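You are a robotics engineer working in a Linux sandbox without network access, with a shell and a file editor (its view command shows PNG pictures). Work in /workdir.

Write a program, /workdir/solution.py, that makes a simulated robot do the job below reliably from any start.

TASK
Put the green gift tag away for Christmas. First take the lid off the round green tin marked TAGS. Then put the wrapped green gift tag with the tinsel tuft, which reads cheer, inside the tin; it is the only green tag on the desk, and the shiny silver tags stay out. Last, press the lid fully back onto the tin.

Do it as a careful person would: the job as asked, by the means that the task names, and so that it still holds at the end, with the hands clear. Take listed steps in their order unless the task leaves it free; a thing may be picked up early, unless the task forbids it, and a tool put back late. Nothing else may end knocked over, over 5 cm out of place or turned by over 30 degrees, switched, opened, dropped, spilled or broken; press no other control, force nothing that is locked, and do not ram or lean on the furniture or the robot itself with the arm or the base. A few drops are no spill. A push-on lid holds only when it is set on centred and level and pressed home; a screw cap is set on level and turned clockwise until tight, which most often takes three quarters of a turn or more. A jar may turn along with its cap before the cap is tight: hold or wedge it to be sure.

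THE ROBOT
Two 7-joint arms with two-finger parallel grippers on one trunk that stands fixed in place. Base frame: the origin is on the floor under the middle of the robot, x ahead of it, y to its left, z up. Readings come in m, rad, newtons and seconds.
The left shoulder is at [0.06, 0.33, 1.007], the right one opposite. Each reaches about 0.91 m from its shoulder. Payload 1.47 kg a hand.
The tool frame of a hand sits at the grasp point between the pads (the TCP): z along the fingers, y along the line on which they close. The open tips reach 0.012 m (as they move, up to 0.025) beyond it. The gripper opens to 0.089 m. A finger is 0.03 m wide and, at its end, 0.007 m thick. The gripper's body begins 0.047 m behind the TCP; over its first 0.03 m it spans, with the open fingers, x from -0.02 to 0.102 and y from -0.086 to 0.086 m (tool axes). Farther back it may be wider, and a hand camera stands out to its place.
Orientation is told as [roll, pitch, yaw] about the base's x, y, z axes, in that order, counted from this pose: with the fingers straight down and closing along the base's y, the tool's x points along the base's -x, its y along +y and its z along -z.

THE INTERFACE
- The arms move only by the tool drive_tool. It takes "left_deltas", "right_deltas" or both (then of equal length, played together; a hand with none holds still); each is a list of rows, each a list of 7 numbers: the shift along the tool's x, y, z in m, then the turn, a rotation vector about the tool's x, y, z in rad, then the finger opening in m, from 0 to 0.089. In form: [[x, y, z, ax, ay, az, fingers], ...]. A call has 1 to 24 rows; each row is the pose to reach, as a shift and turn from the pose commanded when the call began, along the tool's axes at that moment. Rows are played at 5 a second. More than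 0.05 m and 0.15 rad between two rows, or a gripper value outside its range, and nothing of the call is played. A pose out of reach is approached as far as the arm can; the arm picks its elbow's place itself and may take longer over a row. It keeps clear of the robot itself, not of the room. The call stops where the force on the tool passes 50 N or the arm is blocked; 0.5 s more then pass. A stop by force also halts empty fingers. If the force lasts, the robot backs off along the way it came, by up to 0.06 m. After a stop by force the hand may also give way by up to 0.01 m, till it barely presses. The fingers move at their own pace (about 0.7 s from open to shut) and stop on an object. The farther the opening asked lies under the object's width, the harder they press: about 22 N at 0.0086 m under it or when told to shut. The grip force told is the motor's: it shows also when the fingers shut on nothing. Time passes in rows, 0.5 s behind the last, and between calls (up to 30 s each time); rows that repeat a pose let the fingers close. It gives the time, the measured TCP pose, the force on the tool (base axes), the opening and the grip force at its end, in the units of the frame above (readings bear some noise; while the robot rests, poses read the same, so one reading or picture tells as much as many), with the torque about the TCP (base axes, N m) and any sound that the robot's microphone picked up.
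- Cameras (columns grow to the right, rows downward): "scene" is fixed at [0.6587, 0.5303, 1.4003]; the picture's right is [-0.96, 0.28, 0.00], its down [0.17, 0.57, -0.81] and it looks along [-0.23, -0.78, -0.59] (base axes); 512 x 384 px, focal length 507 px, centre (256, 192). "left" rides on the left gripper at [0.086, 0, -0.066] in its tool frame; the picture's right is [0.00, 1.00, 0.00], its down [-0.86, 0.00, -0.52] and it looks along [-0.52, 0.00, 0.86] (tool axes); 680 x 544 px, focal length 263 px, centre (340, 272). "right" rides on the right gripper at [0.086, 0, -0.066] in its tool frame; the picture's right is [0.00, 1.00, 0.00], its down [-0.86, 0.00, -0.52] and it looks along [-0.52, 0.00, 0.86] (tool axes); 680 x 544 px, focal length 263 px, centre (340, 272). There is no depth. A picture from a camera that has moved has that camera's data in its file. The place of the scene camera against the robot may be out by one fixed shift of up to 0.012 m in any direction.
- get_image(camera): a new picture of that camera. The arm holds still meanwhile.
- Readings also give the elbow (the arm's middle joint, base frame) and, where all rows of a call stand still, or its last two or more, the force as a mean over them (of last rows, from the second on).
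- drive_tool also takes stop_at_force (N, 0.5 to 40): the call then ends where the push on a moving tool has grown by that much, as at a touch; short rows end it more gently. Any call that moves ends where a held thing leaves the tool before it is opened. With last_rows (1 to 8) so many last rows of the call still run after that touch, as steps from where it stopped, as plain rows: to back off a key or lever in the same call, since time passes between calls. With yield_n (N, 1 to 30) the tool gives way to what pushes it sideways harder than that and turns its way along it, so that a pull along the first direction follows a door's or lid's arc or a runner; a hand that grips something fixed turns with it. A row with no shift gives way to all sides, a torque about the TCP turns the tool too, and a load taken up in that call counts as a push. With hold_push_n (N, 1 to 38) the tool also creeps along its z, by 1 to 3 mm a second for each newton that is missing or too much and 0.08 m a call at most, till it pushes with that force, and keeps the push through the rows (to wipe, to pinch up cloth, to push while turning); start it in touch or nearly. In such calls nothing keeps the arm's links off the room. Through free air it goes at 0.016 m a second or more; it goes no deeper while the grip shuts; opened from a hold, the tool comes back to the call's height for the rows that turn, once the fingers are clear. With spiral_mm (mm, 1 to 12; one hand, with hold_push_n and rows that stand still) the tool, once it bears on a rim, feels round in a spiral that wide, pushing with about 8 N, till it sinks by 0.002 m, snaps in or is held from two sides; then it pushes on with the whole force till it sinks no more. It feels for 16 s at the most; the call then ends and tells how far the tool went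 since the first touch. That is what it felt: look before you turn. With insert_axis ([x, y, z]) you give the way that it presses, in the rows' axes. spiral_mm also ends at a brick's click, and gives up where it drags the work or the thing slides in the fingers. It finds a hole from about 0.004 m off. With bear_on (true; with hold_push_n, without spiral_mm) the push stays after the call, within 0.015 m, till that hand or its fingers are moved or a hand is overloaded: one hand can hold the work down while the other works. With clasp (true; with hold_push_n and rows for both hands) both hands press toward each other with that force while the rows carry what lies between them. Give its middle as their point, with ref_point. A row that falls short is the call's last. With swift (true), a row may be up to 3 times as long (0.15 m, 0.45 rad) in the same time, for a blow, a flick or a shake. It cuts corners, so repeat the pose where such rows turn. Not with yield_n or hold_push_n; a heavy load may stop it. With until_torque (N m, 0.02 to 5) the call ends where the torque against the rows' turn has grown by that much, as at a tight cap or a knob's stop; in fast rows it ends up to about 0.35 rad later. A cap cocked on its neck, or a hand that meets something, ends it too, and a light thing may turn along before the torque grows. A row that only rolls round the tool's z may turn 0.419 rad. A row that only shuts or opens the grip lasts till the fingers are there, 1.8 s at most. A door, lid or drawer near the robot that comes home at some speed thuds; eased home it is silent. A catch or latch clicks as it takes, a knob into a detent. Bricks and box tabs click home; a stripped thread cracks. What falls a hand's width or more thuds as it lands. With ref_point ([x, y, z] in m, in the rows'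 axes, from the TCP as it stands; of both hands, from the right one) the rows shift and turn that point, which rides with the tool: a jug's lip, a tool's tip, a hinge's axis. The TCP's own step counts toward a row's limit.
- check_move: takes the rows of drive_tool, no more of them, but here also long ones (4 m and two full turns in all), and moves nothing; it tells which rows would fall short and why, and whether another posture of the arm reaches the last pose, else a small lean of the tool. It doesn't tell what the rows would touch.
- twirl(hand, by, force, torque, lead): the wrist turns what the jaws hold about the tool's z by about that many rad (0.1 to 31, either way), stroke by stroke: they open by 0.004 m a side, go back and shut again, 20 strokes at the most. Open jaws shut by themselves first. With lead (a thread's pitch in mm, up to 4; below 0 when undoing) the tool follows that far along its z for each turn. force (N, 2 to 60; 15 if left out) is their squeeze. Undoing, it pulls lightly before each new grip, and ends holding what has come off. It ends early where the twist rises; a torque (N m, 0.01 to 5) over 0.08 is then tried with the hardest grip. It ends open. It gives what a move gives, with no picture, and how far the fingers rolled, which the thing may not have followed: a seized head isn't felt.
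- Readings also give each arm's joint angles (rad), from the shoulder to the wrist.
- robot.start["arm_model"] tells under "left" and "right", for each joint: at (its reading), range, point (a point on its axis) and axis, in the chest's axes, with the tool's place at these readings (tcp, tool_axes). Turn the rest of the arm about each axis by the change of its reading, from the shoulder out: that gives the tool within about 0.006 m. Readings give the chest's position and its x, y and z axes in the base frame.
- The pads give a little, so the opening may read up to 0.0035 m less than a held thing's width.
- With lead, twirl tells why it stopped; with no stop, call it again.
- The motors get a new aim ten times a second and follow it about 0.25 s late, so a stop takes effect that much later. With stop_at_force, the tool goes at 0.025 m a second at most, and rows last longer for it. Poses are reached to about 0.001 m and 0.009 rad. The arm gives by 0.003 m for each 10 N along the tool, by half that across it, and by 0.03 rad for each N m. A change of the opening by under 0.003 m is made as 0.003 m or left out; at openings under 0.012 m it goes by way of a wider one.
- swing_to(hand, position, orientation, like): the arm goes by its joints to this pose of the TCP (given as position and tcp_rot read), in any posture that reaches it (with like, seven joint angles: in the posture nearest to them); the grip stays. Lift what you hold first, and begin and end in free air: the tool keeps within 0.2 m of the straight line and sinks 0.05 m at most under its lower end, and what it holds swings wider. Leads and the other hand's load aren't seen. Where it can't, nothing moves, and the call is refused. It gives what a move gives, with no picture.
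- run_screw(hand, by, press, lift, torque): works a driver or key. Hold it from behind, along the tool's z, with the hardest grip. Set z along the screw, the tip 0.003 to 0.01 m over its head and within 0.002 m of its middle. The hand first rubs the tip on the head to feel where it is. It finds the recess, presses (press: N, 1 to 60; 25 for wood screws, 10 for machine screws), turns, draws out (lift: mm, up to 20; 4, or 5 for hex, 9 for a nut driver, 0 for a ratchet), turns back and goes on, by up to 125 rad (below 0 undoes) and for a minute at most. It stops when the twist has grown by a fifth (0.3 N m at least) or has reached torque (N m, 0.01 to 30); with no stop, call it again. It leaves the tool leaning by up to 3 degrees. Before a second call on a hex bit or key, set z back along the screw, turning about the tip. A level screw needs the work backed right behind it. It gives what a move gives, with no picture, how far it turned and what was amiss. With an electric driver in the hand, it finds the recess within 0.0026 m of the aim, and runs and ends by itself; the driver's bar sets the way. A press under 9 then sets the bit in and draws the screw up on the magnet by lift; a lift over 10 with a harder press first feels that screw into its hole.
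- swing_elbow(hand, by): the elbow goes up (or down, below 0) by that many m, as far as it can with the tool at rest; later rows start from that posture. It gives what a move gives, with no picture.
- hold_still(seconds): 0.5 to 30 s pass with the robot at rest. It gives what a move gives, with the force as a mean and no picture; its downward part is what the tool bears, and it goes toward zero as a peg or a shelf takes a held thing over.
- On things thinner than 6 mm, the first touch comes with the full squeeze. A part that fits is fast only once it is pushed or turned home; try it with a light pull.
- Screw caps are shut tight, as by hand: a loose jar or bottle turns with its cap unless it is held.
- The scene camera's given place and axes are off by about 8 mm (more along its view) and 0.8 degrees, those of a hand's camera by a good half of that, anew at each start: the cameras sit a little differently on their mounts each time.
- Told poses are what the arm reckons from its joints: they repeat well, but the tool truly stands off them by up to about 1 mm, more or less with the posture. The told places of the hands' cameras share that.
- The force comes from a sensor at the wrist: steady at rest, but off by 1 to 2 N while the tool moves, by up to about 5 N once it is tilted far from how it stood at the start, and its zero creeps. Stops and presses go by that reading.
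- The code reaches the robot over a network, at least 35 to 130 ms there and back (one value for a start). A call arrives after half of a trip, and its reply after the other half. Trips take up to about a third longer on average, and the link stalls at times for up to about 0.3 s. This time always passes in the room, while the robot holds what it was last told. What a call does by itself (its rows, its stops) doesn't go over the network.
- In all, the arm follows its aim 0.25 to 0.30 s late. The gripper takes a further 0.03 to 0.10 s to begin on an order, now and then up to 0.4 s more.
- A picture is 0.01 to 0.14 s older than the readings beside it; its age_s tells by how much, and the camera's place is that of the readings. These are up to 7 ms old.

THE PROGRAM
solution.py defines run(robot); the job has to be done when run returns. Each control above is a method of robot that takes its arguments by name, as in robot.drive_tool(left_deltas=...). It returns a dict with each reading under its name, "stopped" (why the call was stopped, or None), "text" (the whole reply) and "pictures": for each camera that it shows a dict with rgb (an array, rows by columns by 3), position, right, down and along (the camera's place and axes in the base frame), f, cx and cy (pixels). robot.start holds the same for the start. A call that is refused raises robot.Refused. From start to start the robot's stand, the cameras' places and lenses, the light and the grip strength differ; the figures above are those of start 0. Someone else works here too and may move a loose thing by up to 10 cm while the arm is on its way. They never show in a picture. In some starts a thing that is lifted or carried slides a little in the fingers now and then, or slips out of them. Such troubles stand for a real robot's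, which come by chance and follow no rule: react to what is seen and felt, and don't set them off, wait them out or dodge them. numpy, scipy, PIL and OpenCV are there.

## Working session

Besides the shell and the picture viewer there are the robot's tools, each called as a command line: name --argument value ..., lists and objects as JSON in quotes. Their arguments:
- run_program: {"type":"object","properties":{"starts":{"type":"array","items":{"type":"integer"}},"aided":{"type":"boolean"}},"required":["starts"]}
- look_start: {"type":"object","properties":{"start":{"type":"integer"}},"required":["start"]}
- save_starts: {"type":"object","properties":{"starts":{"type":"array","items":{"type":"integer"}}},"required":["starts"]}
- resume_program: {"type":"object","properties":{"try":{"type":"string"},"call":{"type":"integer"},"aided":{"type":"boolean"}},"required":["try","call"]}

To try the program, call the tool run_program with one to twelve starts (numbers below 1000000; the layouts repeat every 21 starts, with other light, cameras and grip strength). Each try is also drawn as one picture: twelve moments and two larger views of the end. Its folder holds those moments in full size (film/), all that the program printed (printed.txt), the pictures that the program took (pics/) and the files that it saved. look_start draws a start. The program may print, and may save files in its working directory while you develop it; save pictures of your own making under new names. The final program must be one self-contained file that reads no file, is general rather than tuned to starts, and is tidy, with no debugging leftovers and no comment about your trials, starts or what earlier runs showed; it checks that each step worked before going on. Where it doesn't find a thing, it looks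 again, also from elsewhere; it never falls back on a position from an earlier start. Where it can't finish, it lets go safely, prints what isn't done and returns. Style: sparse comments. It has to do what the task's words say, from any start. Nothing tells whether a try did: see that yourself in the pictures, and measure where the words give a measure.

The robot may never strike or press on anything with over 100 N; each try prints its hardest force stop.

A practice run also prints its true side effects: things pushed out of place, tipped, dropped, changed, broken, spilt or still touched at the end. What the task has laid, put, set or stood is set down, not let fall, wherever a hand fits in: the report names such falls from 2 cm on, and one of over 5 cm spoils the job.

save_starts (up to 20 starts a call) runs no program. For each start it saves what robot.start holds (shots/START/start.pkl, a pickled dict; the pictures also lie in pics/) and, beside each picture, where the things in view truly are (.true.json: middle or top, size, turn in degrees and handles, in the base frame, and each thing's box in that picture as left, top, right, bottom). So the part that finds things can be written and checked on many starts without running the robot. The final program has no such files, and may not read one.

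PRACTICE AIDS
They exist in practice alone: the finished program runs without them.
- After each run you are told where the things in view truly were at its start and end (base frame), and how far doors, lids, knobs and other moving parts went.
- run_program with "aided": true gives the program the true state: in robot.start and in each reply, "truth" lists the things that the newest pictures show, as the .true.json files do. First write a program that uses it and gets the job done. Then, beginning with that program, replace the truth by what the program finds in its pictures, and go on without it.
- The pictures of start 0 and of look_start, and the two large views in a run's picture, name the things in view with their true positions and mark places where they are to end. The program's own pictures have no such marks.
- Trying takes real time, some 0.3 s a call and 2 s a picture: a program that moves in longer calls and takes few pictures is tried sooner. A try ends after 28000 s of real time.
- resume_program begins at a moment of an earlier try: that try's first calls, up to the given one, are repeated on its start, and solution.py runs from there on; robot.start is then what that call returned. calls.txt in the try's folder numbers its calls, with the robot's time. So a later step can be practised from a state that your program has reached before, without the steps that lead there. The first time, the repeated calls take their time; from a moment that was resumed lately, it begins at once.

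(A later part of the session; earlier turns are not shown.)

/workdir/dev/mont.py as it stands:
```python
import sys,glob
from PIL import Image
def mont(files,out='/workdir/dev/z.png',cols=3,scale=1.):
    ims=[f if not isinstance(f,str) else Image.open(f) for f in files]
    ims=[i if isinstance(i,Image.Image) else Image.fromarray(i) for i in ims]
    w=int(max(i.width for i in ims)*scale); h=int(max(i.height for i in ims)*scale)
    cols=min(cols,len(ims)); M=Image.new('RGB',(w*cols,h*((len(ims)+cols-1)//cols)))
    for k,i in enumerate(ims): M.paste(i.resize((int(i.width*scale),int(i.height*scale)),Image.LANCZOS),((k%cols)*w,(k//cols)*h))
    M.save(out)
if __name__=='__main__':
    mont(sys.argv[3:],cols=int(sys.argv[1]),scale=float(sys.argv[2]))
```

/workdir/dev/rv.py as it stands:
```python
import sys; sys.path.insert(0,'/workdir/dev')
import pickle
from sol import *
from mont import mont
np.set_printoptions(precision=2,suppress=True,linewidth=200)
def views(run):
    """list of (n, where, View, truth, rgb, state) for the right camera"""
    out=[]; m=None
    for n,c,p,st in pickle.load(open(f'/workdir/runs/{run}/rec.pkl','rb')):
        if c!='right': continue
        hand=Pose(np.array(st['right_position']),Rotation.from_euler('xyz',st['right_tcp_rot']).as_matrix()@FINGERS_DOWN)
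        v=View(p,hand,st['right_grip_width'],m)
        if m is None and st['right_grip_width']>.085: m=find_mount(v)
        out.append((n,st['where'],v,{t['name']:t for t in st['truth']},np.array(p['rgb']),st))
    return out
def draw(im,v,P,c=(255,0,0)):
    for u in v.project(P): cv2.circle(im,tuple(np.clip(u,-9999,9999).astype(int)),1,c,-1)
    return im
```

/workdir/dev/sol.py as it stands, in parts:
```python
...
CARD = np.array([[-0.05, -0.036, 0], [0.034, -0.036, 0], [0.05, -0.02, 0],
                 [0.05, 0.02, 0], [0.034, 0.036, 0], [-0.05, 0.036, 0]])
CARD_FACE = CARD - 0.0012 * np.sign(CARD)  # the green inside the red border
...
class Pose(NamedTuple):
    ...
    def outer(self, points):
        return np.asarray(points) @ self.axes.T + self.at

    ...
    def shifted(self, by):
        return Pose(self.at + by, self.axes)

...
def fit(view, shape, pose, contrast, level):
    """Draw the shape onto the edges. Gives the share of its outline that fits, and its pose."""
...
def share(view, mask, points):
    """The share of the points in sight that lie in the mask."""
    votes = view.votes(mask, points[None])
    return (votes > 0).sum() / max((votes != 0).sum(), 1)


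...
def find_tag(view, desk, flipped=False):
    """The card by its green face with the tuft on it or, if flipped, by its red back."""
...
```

run_program --starts '[54,55,56,57,58,59,60,61,62]' --aided true

```text
start 54: the program ran to its end; ended at 20 s after 14 calls; force stops 0; side effects: none; picture: runs/030_start54/film.png
truly, at the start (base frame, m): tag tin middle [0.62, -0.1, 0.801], turned -90.0 degrees; gift tag middle [0.6, 0.14, 0.833], turned -90.0 degrees; lid middle [0.62, -0.1, 0.847], turned -90.0 degrees; pearl beads jar middle [0.6, 0.14, 0.792], turned -90.0 degrees
truly, at the end (base frame, m): tag tin middle [0.62, -0.1, 0.801], turned -90.0 degrees; gift tag middle [0.6, 0.14, 0.833], turned -90.0 degrees; jar lid middle [0.6, 0.14, 0.822], turned -90.0 degrees; pearl beads jar middle [0.6, 0.14, 0.792], turned -90.0 degrees; lid middle [0.62, -0.1, 0.847], turned -90.0 degrees; paper sheet middle [0.781, 0.255, 0.761], its own corners [[0.76, 0.382, 0.759], [0.657, 0.288, 0.759], [0.802, 0.128, 0.762], [0.905, 0.222, 0.762]], 100% lying open; paper sheet middle [0.784, 0.26, 0.761], its own corners [[0.76, 0.386, 0.759], [0.659, 0.29, 0.759], [0.807, 0.133, 0.762], [0.909, 0.229, 0.762]], 100% lying open; gift tag middle [0.896, 0.135, 0.771], turned -76.0 degrees; cover of the winter card middle [0.848, -0.02, 0.763], turned to -0.0 degrees (shut 0.0, open 170.0)
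truly, parts that move: cover of the winter card turns from 0 (shut) to 170 (open) degrees: -0 at the start, -0 to -0 on the way, -0 at the end

start 55: the program ran to its end; ended at 17 s after 14 calls; force stops 0; side effects: none; picture: runs/030_start55/film.png
truly, at the start (base frame, m): tag tin middle [0.62, -0.1, 0.801], turned -90.0 degrees; gift tag middle [0.6, 0.14, 0.833], turned -90.0 degrees; jar lid middle [0.6, 0.14, 0.822], turned -90.0 degrees; pearl beads jar middle [0.6, 0.14, 0.792], turned -90.0 degrees; lid middle [0.62, -0.1, 0.847], turned -90.0 degrees
truly, at the end (base frame, m): tag tin middle [0.62, -0.1, 0.801], turned -90.0 degrees; gift tag middle [0.6, 0.14, 0.833], turned -90.0 degrees; jar lid middle [0.6, 0.14, 0.822], turned -90.0 degrees; pearl beads jar middle [0.6, 0.14, 0.792], turned -90.0 degrees; lid middle [0.62, -0.1, 0.847], turned -90.0 degrees; paper sheet middle [0.781, 0.255, 0.761], its own corners [[0.76, 0.382, 0.759], [0.657, 0.288, 0.759], [0.802, 0.128, 0.762], [0.905, 0.222, 0.762]], 100% lying open; paper sheet middle [0.784, 0.26, 0.761], its own corners [[0.76, 0.386, 0.759], [0.659, 0.29, 0.759], [0.807, 0.133, 0.762], [0.909, 0.229, 0.762]], 100% lying open; gift tag middle [0.896, 0.135, 0.771], turned -76.0 degrees; cover of the winter card middle [0.848, -0.02, 0.763], turned to -0.0 degrees (shut 0.0, open 170.0)
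truly, parts that move: cover of the winter card turns from 0 (shut) to 170 (open) degrees: -0 at the start, -0 to -0 on the way, -0 at the end

start 56: the program ran to its end; ended at 17 s after 14 calls; force stops 0; side effects: none; picture: runs/030_start56/film.png
truly, at the start (base frame, m): tag tin middle [0.62, -0.1, 0.801], turned -90.0 degrees; gift tag middle [0.6, 0.14, 0.833], turned -90.0 degrees; lid middle [0.62, -0.1, 0.847], turned -90.0 degrees; pearl beads jar middle [0.6, 0.14, 0.792], turned -90.0 degrees
truly, at the end (base frame, m): tag tin middle [0.62, -0.1, 0.801], turned -90.0 degrees; gift tag middle [0.6, 0.14, 0.833], turned -90.0 degrees; jar lid middle [0.6, 0.14, 0.822], turned -90.0 degrees; pearl beads jar middle [0.6, 0.14, 0.792], turned -90.0 degrees; lid middle [0.62, -0.1, 0.847], turned -90.0 degrees; paper sheet middle [0.781, 0.255, 0.761], its own corners [[0.76, 0.382, 0.759], [0.657, 0.288, 0.759], [0.802, 0.128, 0.762], [0.905, 0.222, 0.762]], 100% lying open; paper sheet middle [0.784, 0.26, 0.761], its own corners [[0.76, 0.386, 0.759], [0.659, 0.29, 0.759], [0.807, 0.133, 0.762], [0.909, 0.229, 0.762]], 100% lying open; gift tag middle [0.896, 0.135, 0.771], turned -76.0 degrees; cover of the winter card middle [0.848, -0.02, 0.763], turned to -0.0 degrees (shut 0.0, open 170.0); winter card middle [0.848, -0.02, 0.762], turned -90.0 degrees
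truly, parts that move: cover of the winter card turns from 0 (shut) to 170 (open) degrees: -0 at the start, -0 to -0 on the way, -0 at the end

start 57: the program ran to its end; ended at 16 s after 14 calls; force stops 0; side effects: none; picture: runs/030_start57/film.png
truly, at the start (base frame, m): tag tin middle [0.62, -0.1, 0.801], turned -90.0 degrees; gift tag middle [0.6, 0.14, 0.833], turned -90.0 degrees; lid middle [0.62, -0.1, 0.847], turned -90.0 degrees; pearl beads jar middle [0.6, 0.14, 0.792], turned -90.0 degrees
truly, at the end (base frame, m): tag tin middle [0.62, -0.1, 0.801], turned -90.0 degrees; gift tag middle [0.6, 0.14, 0.833], turned -90.0 degrees; jar lid middle [0.6, 0.14, 0.822], turned -90.0 degrees; pearl beads jar middle [0.6, 0.14, 0.792], turned -90.0 degrees; lid middle [0.62, -0.1, 0.847], turned -90.0 degrees; paper sheet middle [0.781, 0.255, 0.761], its own corners [[0.76, 0.382, 0.759], [0.657, 0.288, 0.759], [0.802, 0.128, 0.762], [0.905, 0.222, 0.762]], 100% lying open; paper sheet middle [0.784, 0.26, 0.761], its own corners [[0.76, 0.386, 0.759], [0.659, 0.29, 0.759], [0.807, 0.133, 0.762], [0.909, 0.229, 0.762]], 100% lying open; gift tag middle [0.896, 0.135, 0.771], turned -76.0 degrees; cover of the winter card middle [0.848, -0.02, 0.763], turned to -0.0 degrees (shut 0.0, open 170.0)
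truly, parts that move: cover of the winter card turns from 0 (shut) to 170 (open) degrees: -0 at the start, -0 to -0 on the way, -0 at the end

start 58: the program ran to its end; ended at 17 s after 14 calls; force stops 0; side effects: none; picture: runs/030_start58/film.png
truly, at the start (base frame, m): tag tin middle [0.62, -0.1, 0.801], turned -90.0 degrees; gift tag middle [0.6, 0.14, 0.833], turned -90.0 degrees; lid middle [0.62, -0.1, 0.847], turned -90.0 degrees; pearl beads jar middle [0.6, 0.14, 0.792], turned -90.0 degrees
truly, at the end (base frame, m): tag tin middle [0.62, -0.1, 0.801], turned -90.0 degrees; gift tag middle [0.6, 0.14, 0.833], turned -90.0 degrees; jar lid middle [0.6, 0.14, 0.822], turned -90.0 degrees; pearl beads jar middle [0.6, 0.14, 0.792], turned -90.0 degrees; lid middle [0.62, -0.1, 0.847], turned -90.0 degrees; paper sheet middle [0.781, 0.255, 0.761], its own corners [[0.76, 0.382, 0.759], [0.657, 0.288, 0.759], [0.802, 0.128, 0.762], [0.905, 0.222, 0.762]], 100% lying open; paper sheet middle [0.784, 0.26, 0.761], its own corners [[0.76, 0.386, 0.759], [0.659, 0.29, 0.759], [0.807, 0.133, 0.762], [0.909, 0.229, 0.762]], 100% lying open; gift tag middle [0.896, 0.135, 0.771], turned -76.0 degrees; cover of the winter card middle [0.848, -0.02, 0.763], turned to -0.0 degrees (shut 0.0, open 170.0)
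truly, parts that move: cover of the winter card turns from 0 (shut) to 170 (open) degrees: -0 at the start, -0 to -0 on the way, -0 at the end

start 59: the program ran to its end; ended at 15 s after 14 calls; force stops 0; side effects: none; picture: runs/030_start59/film.png
truly, at the start (base frame, m): tag tin middle [0.62, -0.1, 0.801], turned -90.0 degrees; gift tag middle [0.6, 0.14, 0.833], turned -90.0 degrees; pearl beads jar middle [0.6, 0.14, 0.792], turned -90.0 degrees; lid middle [0.62, -0.1, 0.847], turned -90.0 degrees
truly, at the end (base frame, m): tag tin middle [0.62, -0.1, 0.801], turned -90.0 degrees; gift tag middle [0.6, 0.14, 0.833], turned -90.0 degrees; jar lid middle [0.6, 0.14, 0.822], turned -90.0 degrees; pearl beads jar middle [0.6, 0.14, 0.792], turned -90.0 degrees; lid middle [0.62, -0.1, 0.847], turned -90.0 degrees; paper sheet middle [0.781, 0.255, 0.761], its own corners [[0.76, 0.382, 0.759], [0.656, 0.288, 0.759], [0.802, 0.128, 0.762], [0.905, 0.222, 0.762]], 100% lying open; paper sheet middle [0.784, 0.26, 0.761], its own corners [[0.76, 0.386, 0.759], [0.659, 0.29, 0.759], [0.807, 0.133, 0.762], [0.908, 0.229, 0.762]], 100% lying open; gift tag middle [0.896, 0.135, 0.771], turned -76.0 degrees; cover of the winter card middle [0.848, -0.02, 0.763], turned to -0.0 degrees (shut 0.0, open 170.0)
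truly, parts that move: cover of the winter card turns from 0 (shut) to 170 (open) degrees: -0 at the start, -0 to -0 on the way, -0 at the end

start 60: the program ran to its end; ended at 18 s after 14 calls; force stops 0; side effects: none; picture: runs/030_start60/film.png
truly, at the start (base frame, m): tag tin middle [0.62, -0.1, 0.801], turned -90.0 degrees; gift tag middle [0.6, 0.14, 0.833], turned -90.0 degrees; lid middle [0.62, -0.1, 0.847], turned -90.0 degrees; pearl beads jar middle [0.6, 0.14, 0.792], turned -90.0 degrees
truly, at the end (base frame, m): tag tin middle [0.62, -0.1, 0.801], turned -90.0 degrees; gift tag middle [0.6, 0.14, 0.833], turned -90.0 degrees; jar lid middle [0.6, 0.14, 0.822], turned -90.0 degrees; pearl beads jar middle [0.6, 0.14, 0.792], turned -90.0 degrees; lid middle [0.62, -0.1, 0.847], turned -90.0 degrees; paper sheet middle [0.781, 0.255, 0.761], its own corners [[0.76, 0.382, 0.759], [0.657, 0.288, 0.759], [0.802, 0.128, 0.762], [0.905, 0.222, 0.762]], 100% lying open; paper sheet middle [0.784, 0.26, 0.761], its own corners [[0.76, 0.386, 0.759], [0.659, 0.29, 0.759], [0.807, 0.133, 0.762], [0.909, 0.229, 0.762]], 100% lying open; gift tag middle [0.896, 0.135, 0.771], turned -76.0 degrees; cover of the winter card middle [0.848, -0.02, 0.763], turned to -0.0 degrees (shut 0.0, open 170.0)
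truly, parts that move: cover of the winter card turns from 0 (shut) to 170 (open) degrees: -0 at the start, -0 to -0 on the way, -0 at the end

start 61: the program ran to its end; ended at 17 s after 14 calls; force stops 0; side effects: none; picture: runs/030_start61/film.png
truly, at the start (base frame, m): tag tin middle [0.62, -0.1, 0.801], turned -90.0 degrees; gift tag middle [0.6, 0.14, 0.833], turned -90.0 degrees; pearl beads jar middle [0.6, 0.14, 0.792], turned -90.0 degrees; lid middle [0.62, -0.1, 0.847], turned -90.0 degrees
truly, at the end (base frame, m): tag tin middle [0.62, -0.1, 0.801], turned -90.0 degrees; gift tag middle [0.6, 0.14, 0.833], turned -90.0 degrees; jar lid middle [0.6, 0.14, 0.822], turned -90.0 degrees; pearl beads jar middle [0.6, 0.14, 0.792], turned -90.0 degrees; lid middle [0.62, -0.1, 0.847], turned -90.0 degrees; paper sheet middle [0.781, 0.255, 0.761], its own corners [[0.76, 0.382, 0.759], [0.657, 0.288, 0.759], [0.802, 0.128, 0.762], [0.905, 0.222, 0.762]], 100% lying open; paper sheet middle [0.784, 0.26, 0.761], its own corners [[0.76, 0.386, 0.759], [0.659, 0.29, 0.759], [0.807, 0.133, 0.762], [0.909, 0.229, 0.762]], 100% lying open; gift tag middle [0.896, 0.135, 0.771], turned -76.0 degrees; cover of the winter card middle [0.848, -0.02, 0.763], turned to -0.0 degrees (shut 0.0, open 170.0)
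truly, parts that move: cover of the winter card turns from 0 (shut) to 170 (open) degrees: -0 at the start, -0 to -0 on the way, -0 at the end

start 62: the program ran to its end; ended at 18 s after 14 calls; force stops 0; side effects: none; picture: runs/030_start62/film.png
truly, at the start (base frame, m): tag tin middle [0.62, -0.1, 0.801], turned -90.0 degrees; gift tag middle [0.6, 0.14, 0.833], turned -90.0 degrees; lid middle [0.62, -0.1, 0.847], turned -90.0 degrees; pearl beads jar middle [0.6, 0.14, 0.792], turned -90.0 degrees
truly, at the end (base frame, m): tag tin middle [0.62, -0.1, 0.801], turned -90.0 degrees; gift tag middle [0.6, 0.14, 0.833], turned -90.0 degrees; jar lid middle [0.6, 0.14, 0.822], turned -90.0 degrees; pearl beads jar middle [0.6, 0.14, 0.792], turned -90.0 degrees; lid middle [0.62, -0.1, 0.847], turned -90.0 degrees; paper sheet middle [0.781, 0.255, 0.761], its own corners [[0.76, 0.382, 0.759], [0.657, 0.288, 0.759], [0.802, 0.128, 0.762], [0.905, 0.222, 0.762]], 100% lying open; paper sheet middle [0.784, 0.26, 0.761], its own corners [[0.76, 0.386, 0.759], [0.659, 0.29, 0.759], [0.807, 0.133, 0.762], [0.909, 0.229, 0.762]], 100% lying open; gift tag middle [0.896, 0.135, 0.771], turned -76.0 degrees; cover of the winter card middle [0.848, -0.02, 0.763], turned to -0.0 degrees (shut 0.0, open 170.0); winter card middle [0.848, -0.02, 0.762], turned -90.0 degrees
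truly, parts that move: cover of the winter card turns from 0 (shut) to 170 (open) degrees: -0 at the start, -0 to -0 on the way, -0 at the end
```

```bash
cd /workdir/dev && grep -h share ../runs/030*/log.txt | tr '\n' ' '; cat > t.py <<'E'
from rv import *
ims=[]
for s in range(54,63):
    V=views(f'030_start{s}'); tag=find_tag(V[-2][2],.759)
    n,w,v,T,rgb,st=V[-1]
    out=[]
    for d in ([0,0],[.02,0],[-.02,0],[0,.02],[0,-.02],[.03,-.03],[-.03,.03]):
        p=tag.shifted(np.r_[d,0]); q,now=fit(v,CARD_FACE,p,less_green,True)
        out.append('%.2f/%.0f/%.2f'%(q,1000*norm(now.at-p.at),share(v,v.green|v.red,p.outer(.85*CARD))))
    print(s,*out)
    ims.append(draw(rgb,v,tag.outer(CARD))[100:420,300:])
mont(ims,cols=3,scale=1)
E
python3 t.py
```

```text
share 0.80 share 0.83 share 0.80 share 1.00 share 1.00 share 1.00 share 1.00 share 1.00 share 1.00 54 0.78/1/0.80 0.60/47/0.33 0.37/11/0.60 0.33/2/0.17 0.22/9/0.25 0.14/18/0.00 0.19/16/0.00
55 0.84/2/0.83 0.51/43/0.33 0.84/19/0.80 0.41/19/0.17 0.36/11/0.40 0.20/39/0.00 0.24/5/0.00
56 0.84/1/0.80 0.56/52/0.33 0.84/20/0.80 0.39/3/0.33 0.23/24/0.20 0.20/7/0.00 0.18/7/0.00
57 0.81/2/1.00 0.54/48/0.33 0.81/20/0.60 0.52/13/0.50 0.26/18/0.40 0.16/12/0.00 0.21/4/0.00
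58 0.83/2/1.00 0.57/2/0.33 0.84/21/0.80 0.52/16/0.33 0.32/19/0.40 0.21/33/0.00 0.20/3/0.00
59 0.78/1/1.00 0.53/47/0.33 0.34/11/0.60 0.37/2/0.33 0.33/13/0.40 0.26/66/0.00 0.22/17/0.17
60 0.82/1/1.00 0.54/2/0.33 0.82/20/0.60 0.40/2/0.17 0.28/11/0.20 0.20/37/0.00 0.20/6/0.17
61 0.84/1/1.00 0.53/47/0.33 0.71/20/0.60 0.40/3/0.17 0.27/15/0.20 0.20/35/0.00 0.17/10/0.00
62 0.78/3/1.00 0.57/44/0.33 0.79/19/0.60 0.36/15/0.17 0.30/7/0.20 0.18/43/0.00 0.16/7/0.00
```

View /workdir/dev/z.png

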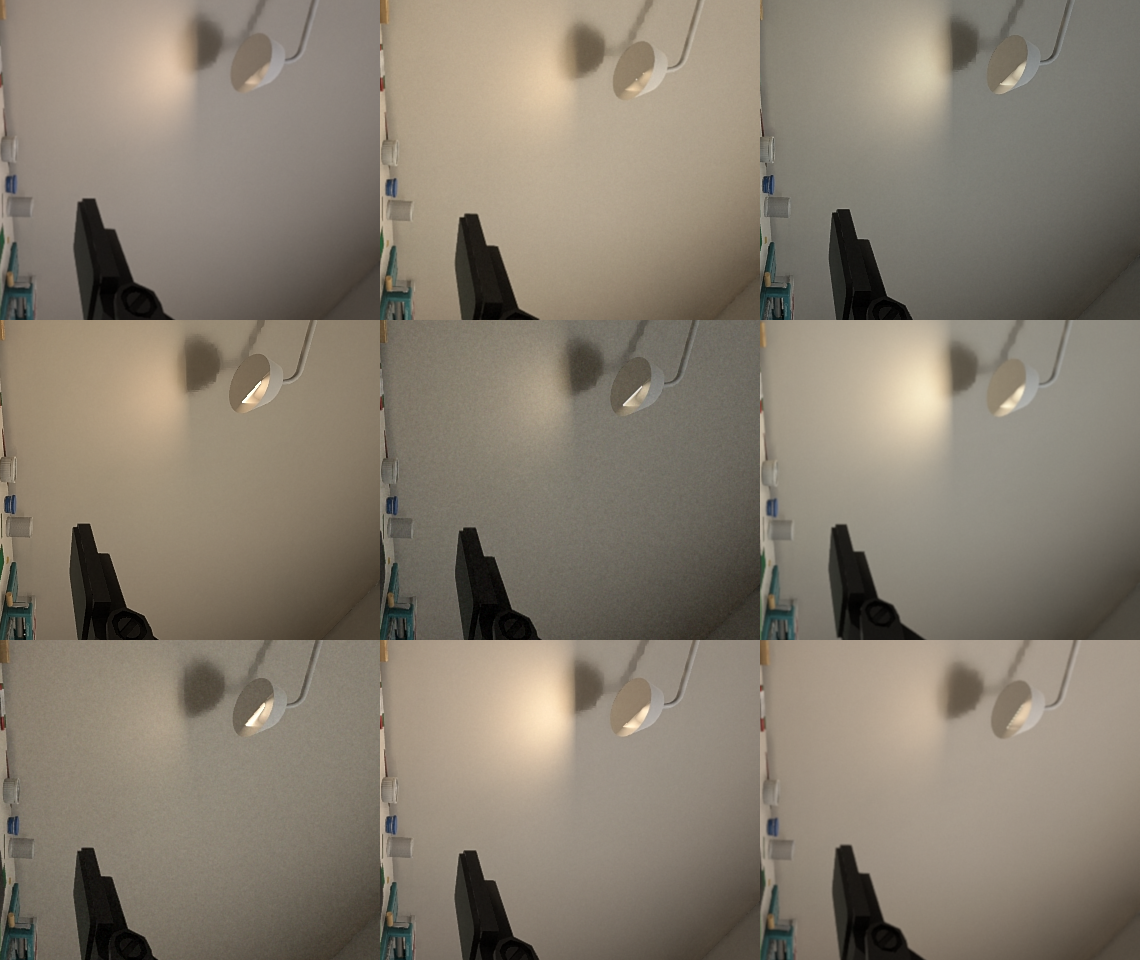

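```bash
cd /workdir/dev && cat p2_job.py
```

```text
# Motion

class Setback(Exception):
    """An attempt went wrong."""


class Arm:
    """One arm with its gripper and camera. An opening of 0 means that it holds something."""

    def __init__(self, robot, side):
        self.robot, self.side = robot, side
        self.readings = dict(robot.start)
        self.opening = WIDE
        self.mount = self.last_view = None
        self.sounds = ""

    def call(self, control, **arguments):
        try:
            reply = getattr(self.robot, control)(**arguments)
        except self.robot.Refused as refusal:
            raise Setback(f"{control} was refused: {refusal}") from refusal
        self.readings.update(reply)
        self.sounds += str(reply.get("heard", ""))
        return reply

    def read(self, name):
        return np.array(self.readings[f"{self.side}_{name}"])

    @property
    def pose(self):
        turn = Rotation.from_euler("xyz", self.read("tcp_rot")).as_matrix()
        return Pose(self.read("position"), turn @ FINGERS_DOWN)

    def view(self):
        picture = self.call("get_image", camera=self.side)["pictures"][self.side]
        self.last_view = View(picture, self.pose, self.read("grip_width"), self.mount)
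        if self.mount is None and self.opening == WIDE:
            self.mount = find_mount(self.last_view)
        return self.last_view

    def play(self, path, **options):
        """Drive through (pose, opening) pairs; tells whether the hand was stopped."""
        here = self.pose
        rows = np.array([[*here.inner(pose.at), *turn_between(here.axes, pose.axes), opening]
                         for pose, opening in path])
        reply = self.call("drive_tool", **{f"{self.side}_deltas": rows.tolist()}, **options)
        self.opening = path[-1][1]
        if self.opening == 0:
            if self.read("finger_force") < 10:
                self.call("hold_still", seconds=1)
            if self.read("grip_width") < 0.0007:
                self.opening = STRADDLE
                raise Setback("the fingers are empty")
        return bool(reply["stopped"])

    def fingers(self, opening):
        self.play([(self.pose, opening)])
        return self.read("grip_width")

    def drive(self, goal, step, within=0.0012, **options):
        """Go straight to a pose, correcting what is left; tells whether the hand was stopped."""
        for _ in range(6):
            here = self.pose
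            shift, turn = goal.at - here.at, turn_between(here.axes, goal.axes)
            if norm(shift) < within and norm(turn) < 0.015:
                return False
            count = int(np.ceil(max(norm(shift) / step, norm(turn) / 0.13)))
            parts = np.arange(1, min(count, 24) + 1) / count
            poses = [Pose(here.at + part * shift, here.axes @ spin(part * turn)) for part in parts]
            if self.play([(pose, self.opening) for pose in poses], **options):
                return True
            if norm(self.pose.at - here.at - parts[-1] * shift) > 0.03:
                break
        if norm(goal.at - self.pose.at) > max(within, 0.006):
            raise Setback("a place is out of reach")
        return False

    def move(self, goal, step=0.04, within=0.004):
        if self.drive(goal, step, within):
            raise Setback("the arm was stopped on its way")

    def feel(self, goal, force=3, step=0.003):
        """Creep toward a pose; tells whether a touch stopped the hand, twice at one place."""
        stops = []
        while self.drive(goal, step, stop_at_force=force):
            if any(norm(self.pose.at - stop) < 0.0015 for stop in stops):
                return True
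            stops.append(self.pose.at)
        return False

    def is_twisted(self):
        """Whether shoulder, elbow or wrist have wound into a posture that costs reach."""
        return any(abs(self.read("joint angles") - ELBOW_UP)[:5] > [1.4, 1.4, 1.4, 1.4, 2.4])

    def swing(self, goal):
        angles = Rotation.from_matrix(goal.axes @ FINGERS_DOWN).as_euler("xyz")
        self.call("swing_to", hand=self.side, position=goal.at.tolist(),
                  orientation=angles.tolist(), like=ELBOW_UP)


# The job

class Job:
    def __init__(self, robot):
        self.arm, self.other = Arm(robot, "right"), Arm(robot, "left")
        self.rest = Pose(self.arm.pose.at, UPRIGHT)
        self.desk = None  # height of the desk top
        self.shut_touch = None  # height of the TCP when the fingertips rest on the shut lid
        self.tin = self.lid = self.tag = self.jar = None  # poses as last seen
        self.parking = None  # pose of the hand at which what it holds can be put down
        self.steps_done = 0

    def attempt(self):
        """Do whatever is left of the job."""
        if self.tin is None:
            self.survey()
        self.locate_lid()
        if self.steps_done < 2 or not self.lid_on_tin():
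            self.open_tin()
            self.steps_done = 1
            self.store_tag()
            self.steps_done = 2
            self.seat_lid()
        self.press_lid()
        self.steps_done = 3

    def travel(self, goal, opening=0, height=None):
        """Go to a pose by way of a height that clears the things on the desk."""
        upright = min(-self.arm.pose.axes[2, 2], -goal.axes[2, 2]) > 0.9
        clear = self.desk + (height or (0.16 if upright else 0.19))
        step = 0.04 if opening else 0.02
        self.arm.move(self.arm.pose.at_least(clear), step, within=0.015)
        self.arm.opening = opening
        if opening and self.arm.is_twisted():
            self.untwist()
        self.arm.move(goal.at_least(clear), step, within=0.015)
        self.arm.move(goal, 0.02)

    def untwist(self):
        with suppress(Setback):
            self.arm.move(self.arm.pose.at_least(self.desk + 0.28), within=0.05)
            self.arm.swing(READY.at_least(self.desk + 0.28))

    def put_down(self):
        self.travel(self.parking.shifted(0.025 * Z))
        if not self.arm.feel(self.parking.shifted(-0.015 * Z)):
            raise Setback("nothing bears what the hand holds")
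        self.arm.fingers(STRADDLE)
        self.arm.move(self.arm.pose.backed(0.04), 0.01)

    def let_go(self):
        """End up with an empty hand that touches nothing."""
        with suppress(Setback):
            if self.arm.opening == 0:
                self.put_down()
            else:
                self.arm.feel(self.arm.pose.backed(0.04), force=8)

    def look_at(self, point):
        dip = np.interp(apart(point, SHOULDER), [0.62, 0.7], [90, 55])
        self.travel(Pose(point - 0.02 * Y, aim(0, dip)).backed(0.13), WIDE)
        return self.arm.view()

    def locate(self, name, finder, near):
        """Look for a thing around a place, then measure it from right above."""
        for offset in LOOKOUTS:
            with suppress(Setback):
                found = finder(self.look_at(near + offset))
                if found and apart(found.at, near + offset) > 0.04:
                    found = finder(self.look_at(found.at))
                if found and self.arm.mount is not None:
                    return found
        raise Setback(f"the {name} is not in sight")

    def locate_tin(self):
        self.tin = self.locate("open tin", lambda view: find_tin(view, self.desk), self.tin.at)

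    def locate_lid(self):
        self.lid = self.locate("lid", lambda view: find_lid(view, self.desk), self.lid.at)
        if self.shut_touch is None:
            self.desk = self.lid.at[2] - LID_HOME - TIN_HEIGHT
        if self.lid_on_tin():
            self.tin = Pose(self.lid.at - LID_HOME * Z)

    # Finding the tin

    def survey(self):
        scene = View(self.arm.call("get_image", camera="scene")["pictures"]["scene"])
        middle = spot_tin([scene, self.arm.view(), self.other.view()])
        if middle is None:
            for arm in (self.arm, self.other):
                arm.move(arm.pose.shifted(0.03 * X + 0.02 * Z))
            raise Setback("the tin is not in sight")
        self.other.move(LEFT_ASIDE)
        self.desk = middle[2] - 0.8 * TIN_HEIGHT
        self.tin = self.lid = Pose(middle).at_height(self.desk + TIN_HEIGHT)
        self.untwist()

    # The lid

    def touch_lid(self):
        """Rest the fingertips on the lid, either side of its knob."""
        contact = Pose(self.lid.outer((LID_CROWN + TIP) * Z), UPRIGHT).turned(self.lid.lean)
        self.travel(contact.backed(0.05), STRADDLE)
        quality, now = fit(self.arm.view(), LID_SHAPE, self.lid, less_green, level=False)
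        if quality < 0.3 or norm(now.at - self.lid.at) > 0.006:
            raise Setback("the lid is no longer where it was")
        self.arm.move(contact.backed(0.02), 0.01)
        touched = self.arm.feel(contact.backed(-0.008))
        if not touched or norm(self.arm.pose.at - contact.at) > 0.008:
            raise Setback("the lid is not felt where it was seen")
        if self.shut_touch is None:
            self.shut_touch = self.arm.pose.at[2]
            self.desk = self.shut_touch - TIP - LID_CROWN - LID_HOME - TIN_HEIGHT

    def choose_parking(self):
        """A bare piece of desk for the lid, to the right of the tin if there is room."""
        wish = self.tin.at_height(self.desk).at + [-0.04, -0.25, 0]
        scene = View(self.arm.call("get_image", camera="scene")["pictures"]["scene"])
        cells = grid(self.tin.at, self.desk, 0.55)
        bare = bare_desk([scene, self.look_at(wish + 0.12 * Z)], cells)
        bare[(apart(cells, self.lid.at) < 0.14) & (apart(cells, self.tin.at) > 0.11)] = 1
        room = cv2.distanceTransform(bare, cv2.DIST_L2, 5) * CELL - LID_RADIUS
        cost = apart(cells, wish) - 3 * room.clip(max=0.04)
        cost[(room < 0.008) | (abs(apart(cells, SHOULDER) - 0.49) > 0.16)] = np.inf
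        if np.isinf(cost.min()):
            raise Setback("there is no room for the lid")
        spot = cells.reshape(-1, 3)[cost.argmin()]
        self.parking = Pose(spot + (LID_SKIRT + LID_CROWN + TIP) * Z, UPRIGHT)

    def lid_on_desk(self):
        return self.lid.at[2] < self.desk + LID_SKIRT + 0.006

    def lid_on_tin(self):
        return (abs(self.lid.at[2] - self.desk - TIN_HEIGHT - LID_HOME) < 0.0045
                and norm(self.lid.lean) < 0.04)

    def lift_lid(self):
        if self.lid_on_desk():
            self.parking = Pose(self.lid.at + (LID_CROWN + TIP) * Z, UPRIGHT)
        else:
            self.choose_parking()
        self.touch_lid()
        self.arm.play([(self.arm.pose.backed(0.001), STRADDLE)])
        if abs(self.arm.fingers(0) - KNOB_WIDTH) > 0.005:
            self.arm.fingers(STRADDLE)
            raise Setback("the fingers missed the knob")
        self.arm.move(self.arm.pose.shifted(0.035 * Z), 0.006)

    def open_tin(self):
        if not self.lid_on_desk():
            self.lift_lid()
            self.put_down()
            self.lid = Pose(self.parking.at - TIP * Z)

    def seat_lid(self):
        """Set the lid on the tin, centred and level however it hangs in the fingers."""
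        self.locate_lid()
        self.lift_lid()
        home = self.tin.at_height(self.desk + TIN_HEIGHT + LID_HOME).at
        self.travel(Pose(home + 0.07 * Z, UPRIGHT))
        lid, hand = find_held_lid(self.arm.view()), self.arm.pose
        if lid is None:
            raise Setback("the lid is not seen in the hand")
        level = spin(-lid.lean)
        seated = Pose(home + level @ (hand.at - lid.at), level @ hand.axes)
        self.arm.move(seated.shifted(0.04 * Z), 0.01)
        self.arm.move(seated.shifted(0.024 * Z), 0.006, within=0.001)
        self.arm.feel(seated.shifted(-0.008 * Z), force=5)
        if self.arm.pose.at[2] > seated.at[2] + 0.005:
            raise Setback("the lid catches on the rim")
        self.arm.fingers(STRADDLE)
        self.lid = Pose(home)
        self.locate_lid()

    def press_lid(self):
        self.touch_lid()
        contact = self.arm.pose
        self.arm.play([(contact, STRADDLE)] * 12, hold_push_n=PRESS)
        self.arm.drive(contact.backed(0.02), 0.02, within=0.015)
        self.arm.move(contact.backed(0.01), within=0.002)
        self.arm.feel(contact.backed(-0.02))
        sunk = self.arm.pose.at[2] < self.shut_touch + 0.002
        snapped = self.arm.sounds.rfind("snap") > self.arm.sounds.rfind("pop")
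        self.locate_lid()
        if not (sunk and snapped and self.lid_on_tin()):
            raise Setback("the lid has not gone home")

    # The tag

    def tag_is_in(self):
        self.locate_tin()
        view = self.arm.last_view
        floor = np.vstack([ring(radius, -TIN_DEPTH) for radius in np.arange(0.01, 0.1, 0.01)])
        return share(view, view.green | view.red, self.tin.outer(floor)) > 0.05

    def locate_tag(self):
        def finder(view):
            found = find_tag(view, self.desk)
            if self.tag and not found:
                found = find_tag(view, self.desk, flipped=True)
            return found

        self.tag = self.locate("green tag", finder, (self.tag or self.tin).at)
        self.jar = self.jar or self.tag

    def room_for(self, points, enough):
        return min(apart(points, self.tin.at).min() - TIN_RADIUS,
                   apart(points, self.jar.at).min() - JAR_RADIUS, enough)

    def drag_tag(self, shift, turn):
        """Slide the tag over the desk under the fingertips, one either side of its tuft."""
        holds = []
        for heading in range(-50, 81, 10):
            hand = Pose(self.tag.outer(TUFT_MIDDLE), aim(heading, 90))
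            half = norm(TUFT_RADII * (hand.axes[:, 1] @ self.tag.axes)[:2]) + 0.004
            knuckles = hand.outer(np.outer([-1, 1], (half + KNUCKLE) * Y))
            holds.append((half - 3 * self.room_for(knuckles, 0.01), hand, 2 * half))
        _, hand, opening = min(holds, key=lambda hold: hold[0])
        self.travel(hand.backed(0.065), opening)
        self.arm.feel(hand.at_height(self.desk + 0.012))
        if self.arm.pose.at[2] > self.desk + TIP + 0.018:
            raise Setback("the fingers don't get down to the tag")
        path = [(self.arm.pose.shifted(part * shift).turned(part * turn * Z), opening)
                for part in np.linspace(-0.2, 1, 24).clip(0)]
        self.arm.play(path, hold_push_n=5)
        self.arm.drive(self.arm.pose.backed(0.03), 0.02, within=0.015)
        self.tag = self.tag.shifted(shift)

    def slide_tag_to_edge(self):
        """Make a corner of a tag that lies on the desk overhang the near edge."""
        edge = self.locate("desk's edge", lambda view: find_edge(view, self.desk),
                           np.array([self.tin.at[0] - 0.2, EDGE_Y, self.desk]))
        for _ in range(10):
            heading, corner, _ = near_corner(self.tag, EDGE_HEADING)
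            middle, turn = self.tag.outer(TUFT_MIDDLE), np.radians(EDGE_HEADING - heading)
            brink = 0.3 * (corner.at - middle)
            spots = [edge.at + aside * Y for aside in (0, -0.05, 0.05, -0.1, 0.1)]
            if abs(turn) > 0.33:
                # The tag turns with the fingers only while it slides.
                spots = [spot for spot in spots if apart(spot, middle) > 0.045]
            elif abs(middle + brink - edge.at)[0] < 0.004:
                return
            spot = max(spots, key=lambda to: self.room_for(np.linspace(middle, to, 8)[1:], 0.07))
            if self.room_for(middle, 0.075) < 0.075:
                turn = 0
            shift = (spot - middle - spin(turn * Z) @ brink) * (X + Y)
            self.drag_tag(unit(shift) * min(norm(shift), 0.1), turn)
            self.locate_tag()
        raise Setback("the tag doesn't slide to the desk's edge")

    def lift_tag(self):
        """Take the tag by its faces at its near left corner; gives its size as it is held."""
        heading, dip, height = 5, 3, None
        if self.tag.at[2] < self.desk + JAR_HEIGHT - 0.02:
            self.slide_tag_to_edge()
            heading, dip, height = EDGE_HEADING, EDGE_DIP, 0.07
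        _, corner, (length, width) = near_corner(self.tag, heading)
        grip = Pose(corner.outer([0, -GRIP_INSET, 0.004]), corner.axes @ aim(0, dip))
        grip = grip.backed(TIP - BITE * length)
        before = grip.shifted(-0.045 * corner.axes[:, 0])
        self.travel(before.shifted(0.09 * Z), 0.034, height)
        view = self.arm.view()
        print('share %.2f' % share(view, view.green | view.red, self.tag.outer(0.85 * CARD))) # DEV
        if self.arm.feel(before, 4, 0.005) or self.arm.feel(grip, 3, 0.005):
            raise Setback("the fingers don't get round the tag")
        self.parking = grip
        self.arm.fingers(0.016)
        rise = length * np.sin(np.radians(dip - 3)) * Z
        self.arm.move(grip.shifted(rise), 0.01)
        self.arm.fingers(0)
        self.arm.move(grip.at_least(self.desk + TIN_HEIGHT + 0.04).shifted(rise), 0.01)
        return length, width

    def lay_tag(self, length, width):
        """Stand the tag's far edge on the tin's floor, then let its near edge down."""
        ahead = spin(np.radians(LAY_HEADING) * Z)[:, 0]
        axes = aim(LAY_HEADING, LAY_DIP)
        aside = (width / 2 - GRIP_INSET) * axes[:, 0]
        stretch = (1 - BITE) * length + TIP

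        def standing(forward, height):
            floor = self.tin.at_height(self.desk + TIN_HEIGHT - TIN_DEPTH).at
            return Pose(floor + forward * ahead + aside + height * Z, axes).backed(stretch)

        self.arm.move(standing(0.04, TIN_DEPTH + 0.035), 0.02)
        tin = find_tin(self.arm.view(), self.desk)
        if tin is None:
            raise Setback("the tin is no longer where it was")
        self.tin = tin
        self.arm.move(standing(0.04, TIN_DEPTH + 0.035), 0.02)
        if self.arm.feel(standing(0.04, 0.03), 4, 0.005) or not self.arm.feel(standing(0.04, -0.02)):
            raise Setback("the tag doesn't come down on the tin's floor")
        stretch += (self.arm.pose.at - standing(0.04, 0).at)[2] / -axes[2, 2]
        self.arm.move(self.arm.pose.shifted(0.004 * Z))
        self.arm.feel(standing(0.068, 0.004))
        self.arm.feel(self.arm.pose.shifted(-0.004 * Z))

        foot = self.arm.pose.backed(-stretch).at
        path = []
        for part in np.linspace(0, 1, 14):
            axes = aim(LAY_HEADING, LAY_DIP + part * (80 - LAY_DIP))
            slope = np.radians(LAY_DIP + part * (24 - LAY_DIP))
            bite = np.interp(part, [0, 1], [length + TIP - stretch, 0.014])
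            opening = 0.014 + 0.01 * part
            edge = foot + length * (np.sin(slope) * Z - np.cos(slope) * ahead)
            path.append((Pose(edge + opening / 2 * axes[:, 1], axes).backed(TIP - bite), opening))
        self.arm.play(path[:1] * 2)
        self.arm.play(path, stop_at_force=4)
        self.arm.move(self.arm.pose.backed(0.03), 0.004)

    def store_tag(self):
        if not self.tag_is_in():
            self.locate_tag()
            self.lay_tag(*self.lift_tag())
            if not self.tag_is_in():
                raise Setback("the tag is not in the tin")


def near_corner(tag, heading):
    """Face the side of the tag that is most square to a heading.

    Gives the heading square to that side, its left corner and the tag's size from there.
    """
    yaw = np.degrees(np.arctan2(tag.axes[1, 0], tag.axes[0, 0]))
    quarters = round((heading - yaw) / 90)
    heading, size = yaw + 90 * quarters, np.roll(WRAPPER_SIZE, quarters)
    axes = spin(tag.lean) @ spin(np.radians(heading) * Z)
    return heading, Pose(tag.outer(WRAPPER_MIDDLE) + axes[:, :2] @ (size * [-0.5, 0.5]), axes), size


def run(robot):
    job = Job(robot)
    for _ in range(ATTEMPTS):
        try:
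            job.attempt()
            break
        except Setback as setback:
            print(f"Setback: {setback}.")
            job.let_go()
    if job.desk is not None:
        with suppress(Setback):
            job.travel(job.rest, WIDE)
    undone = STEPS[job.steps_done:]
    print(f"Not done: {', '.join(undone)}." if undone else "Done.")
```

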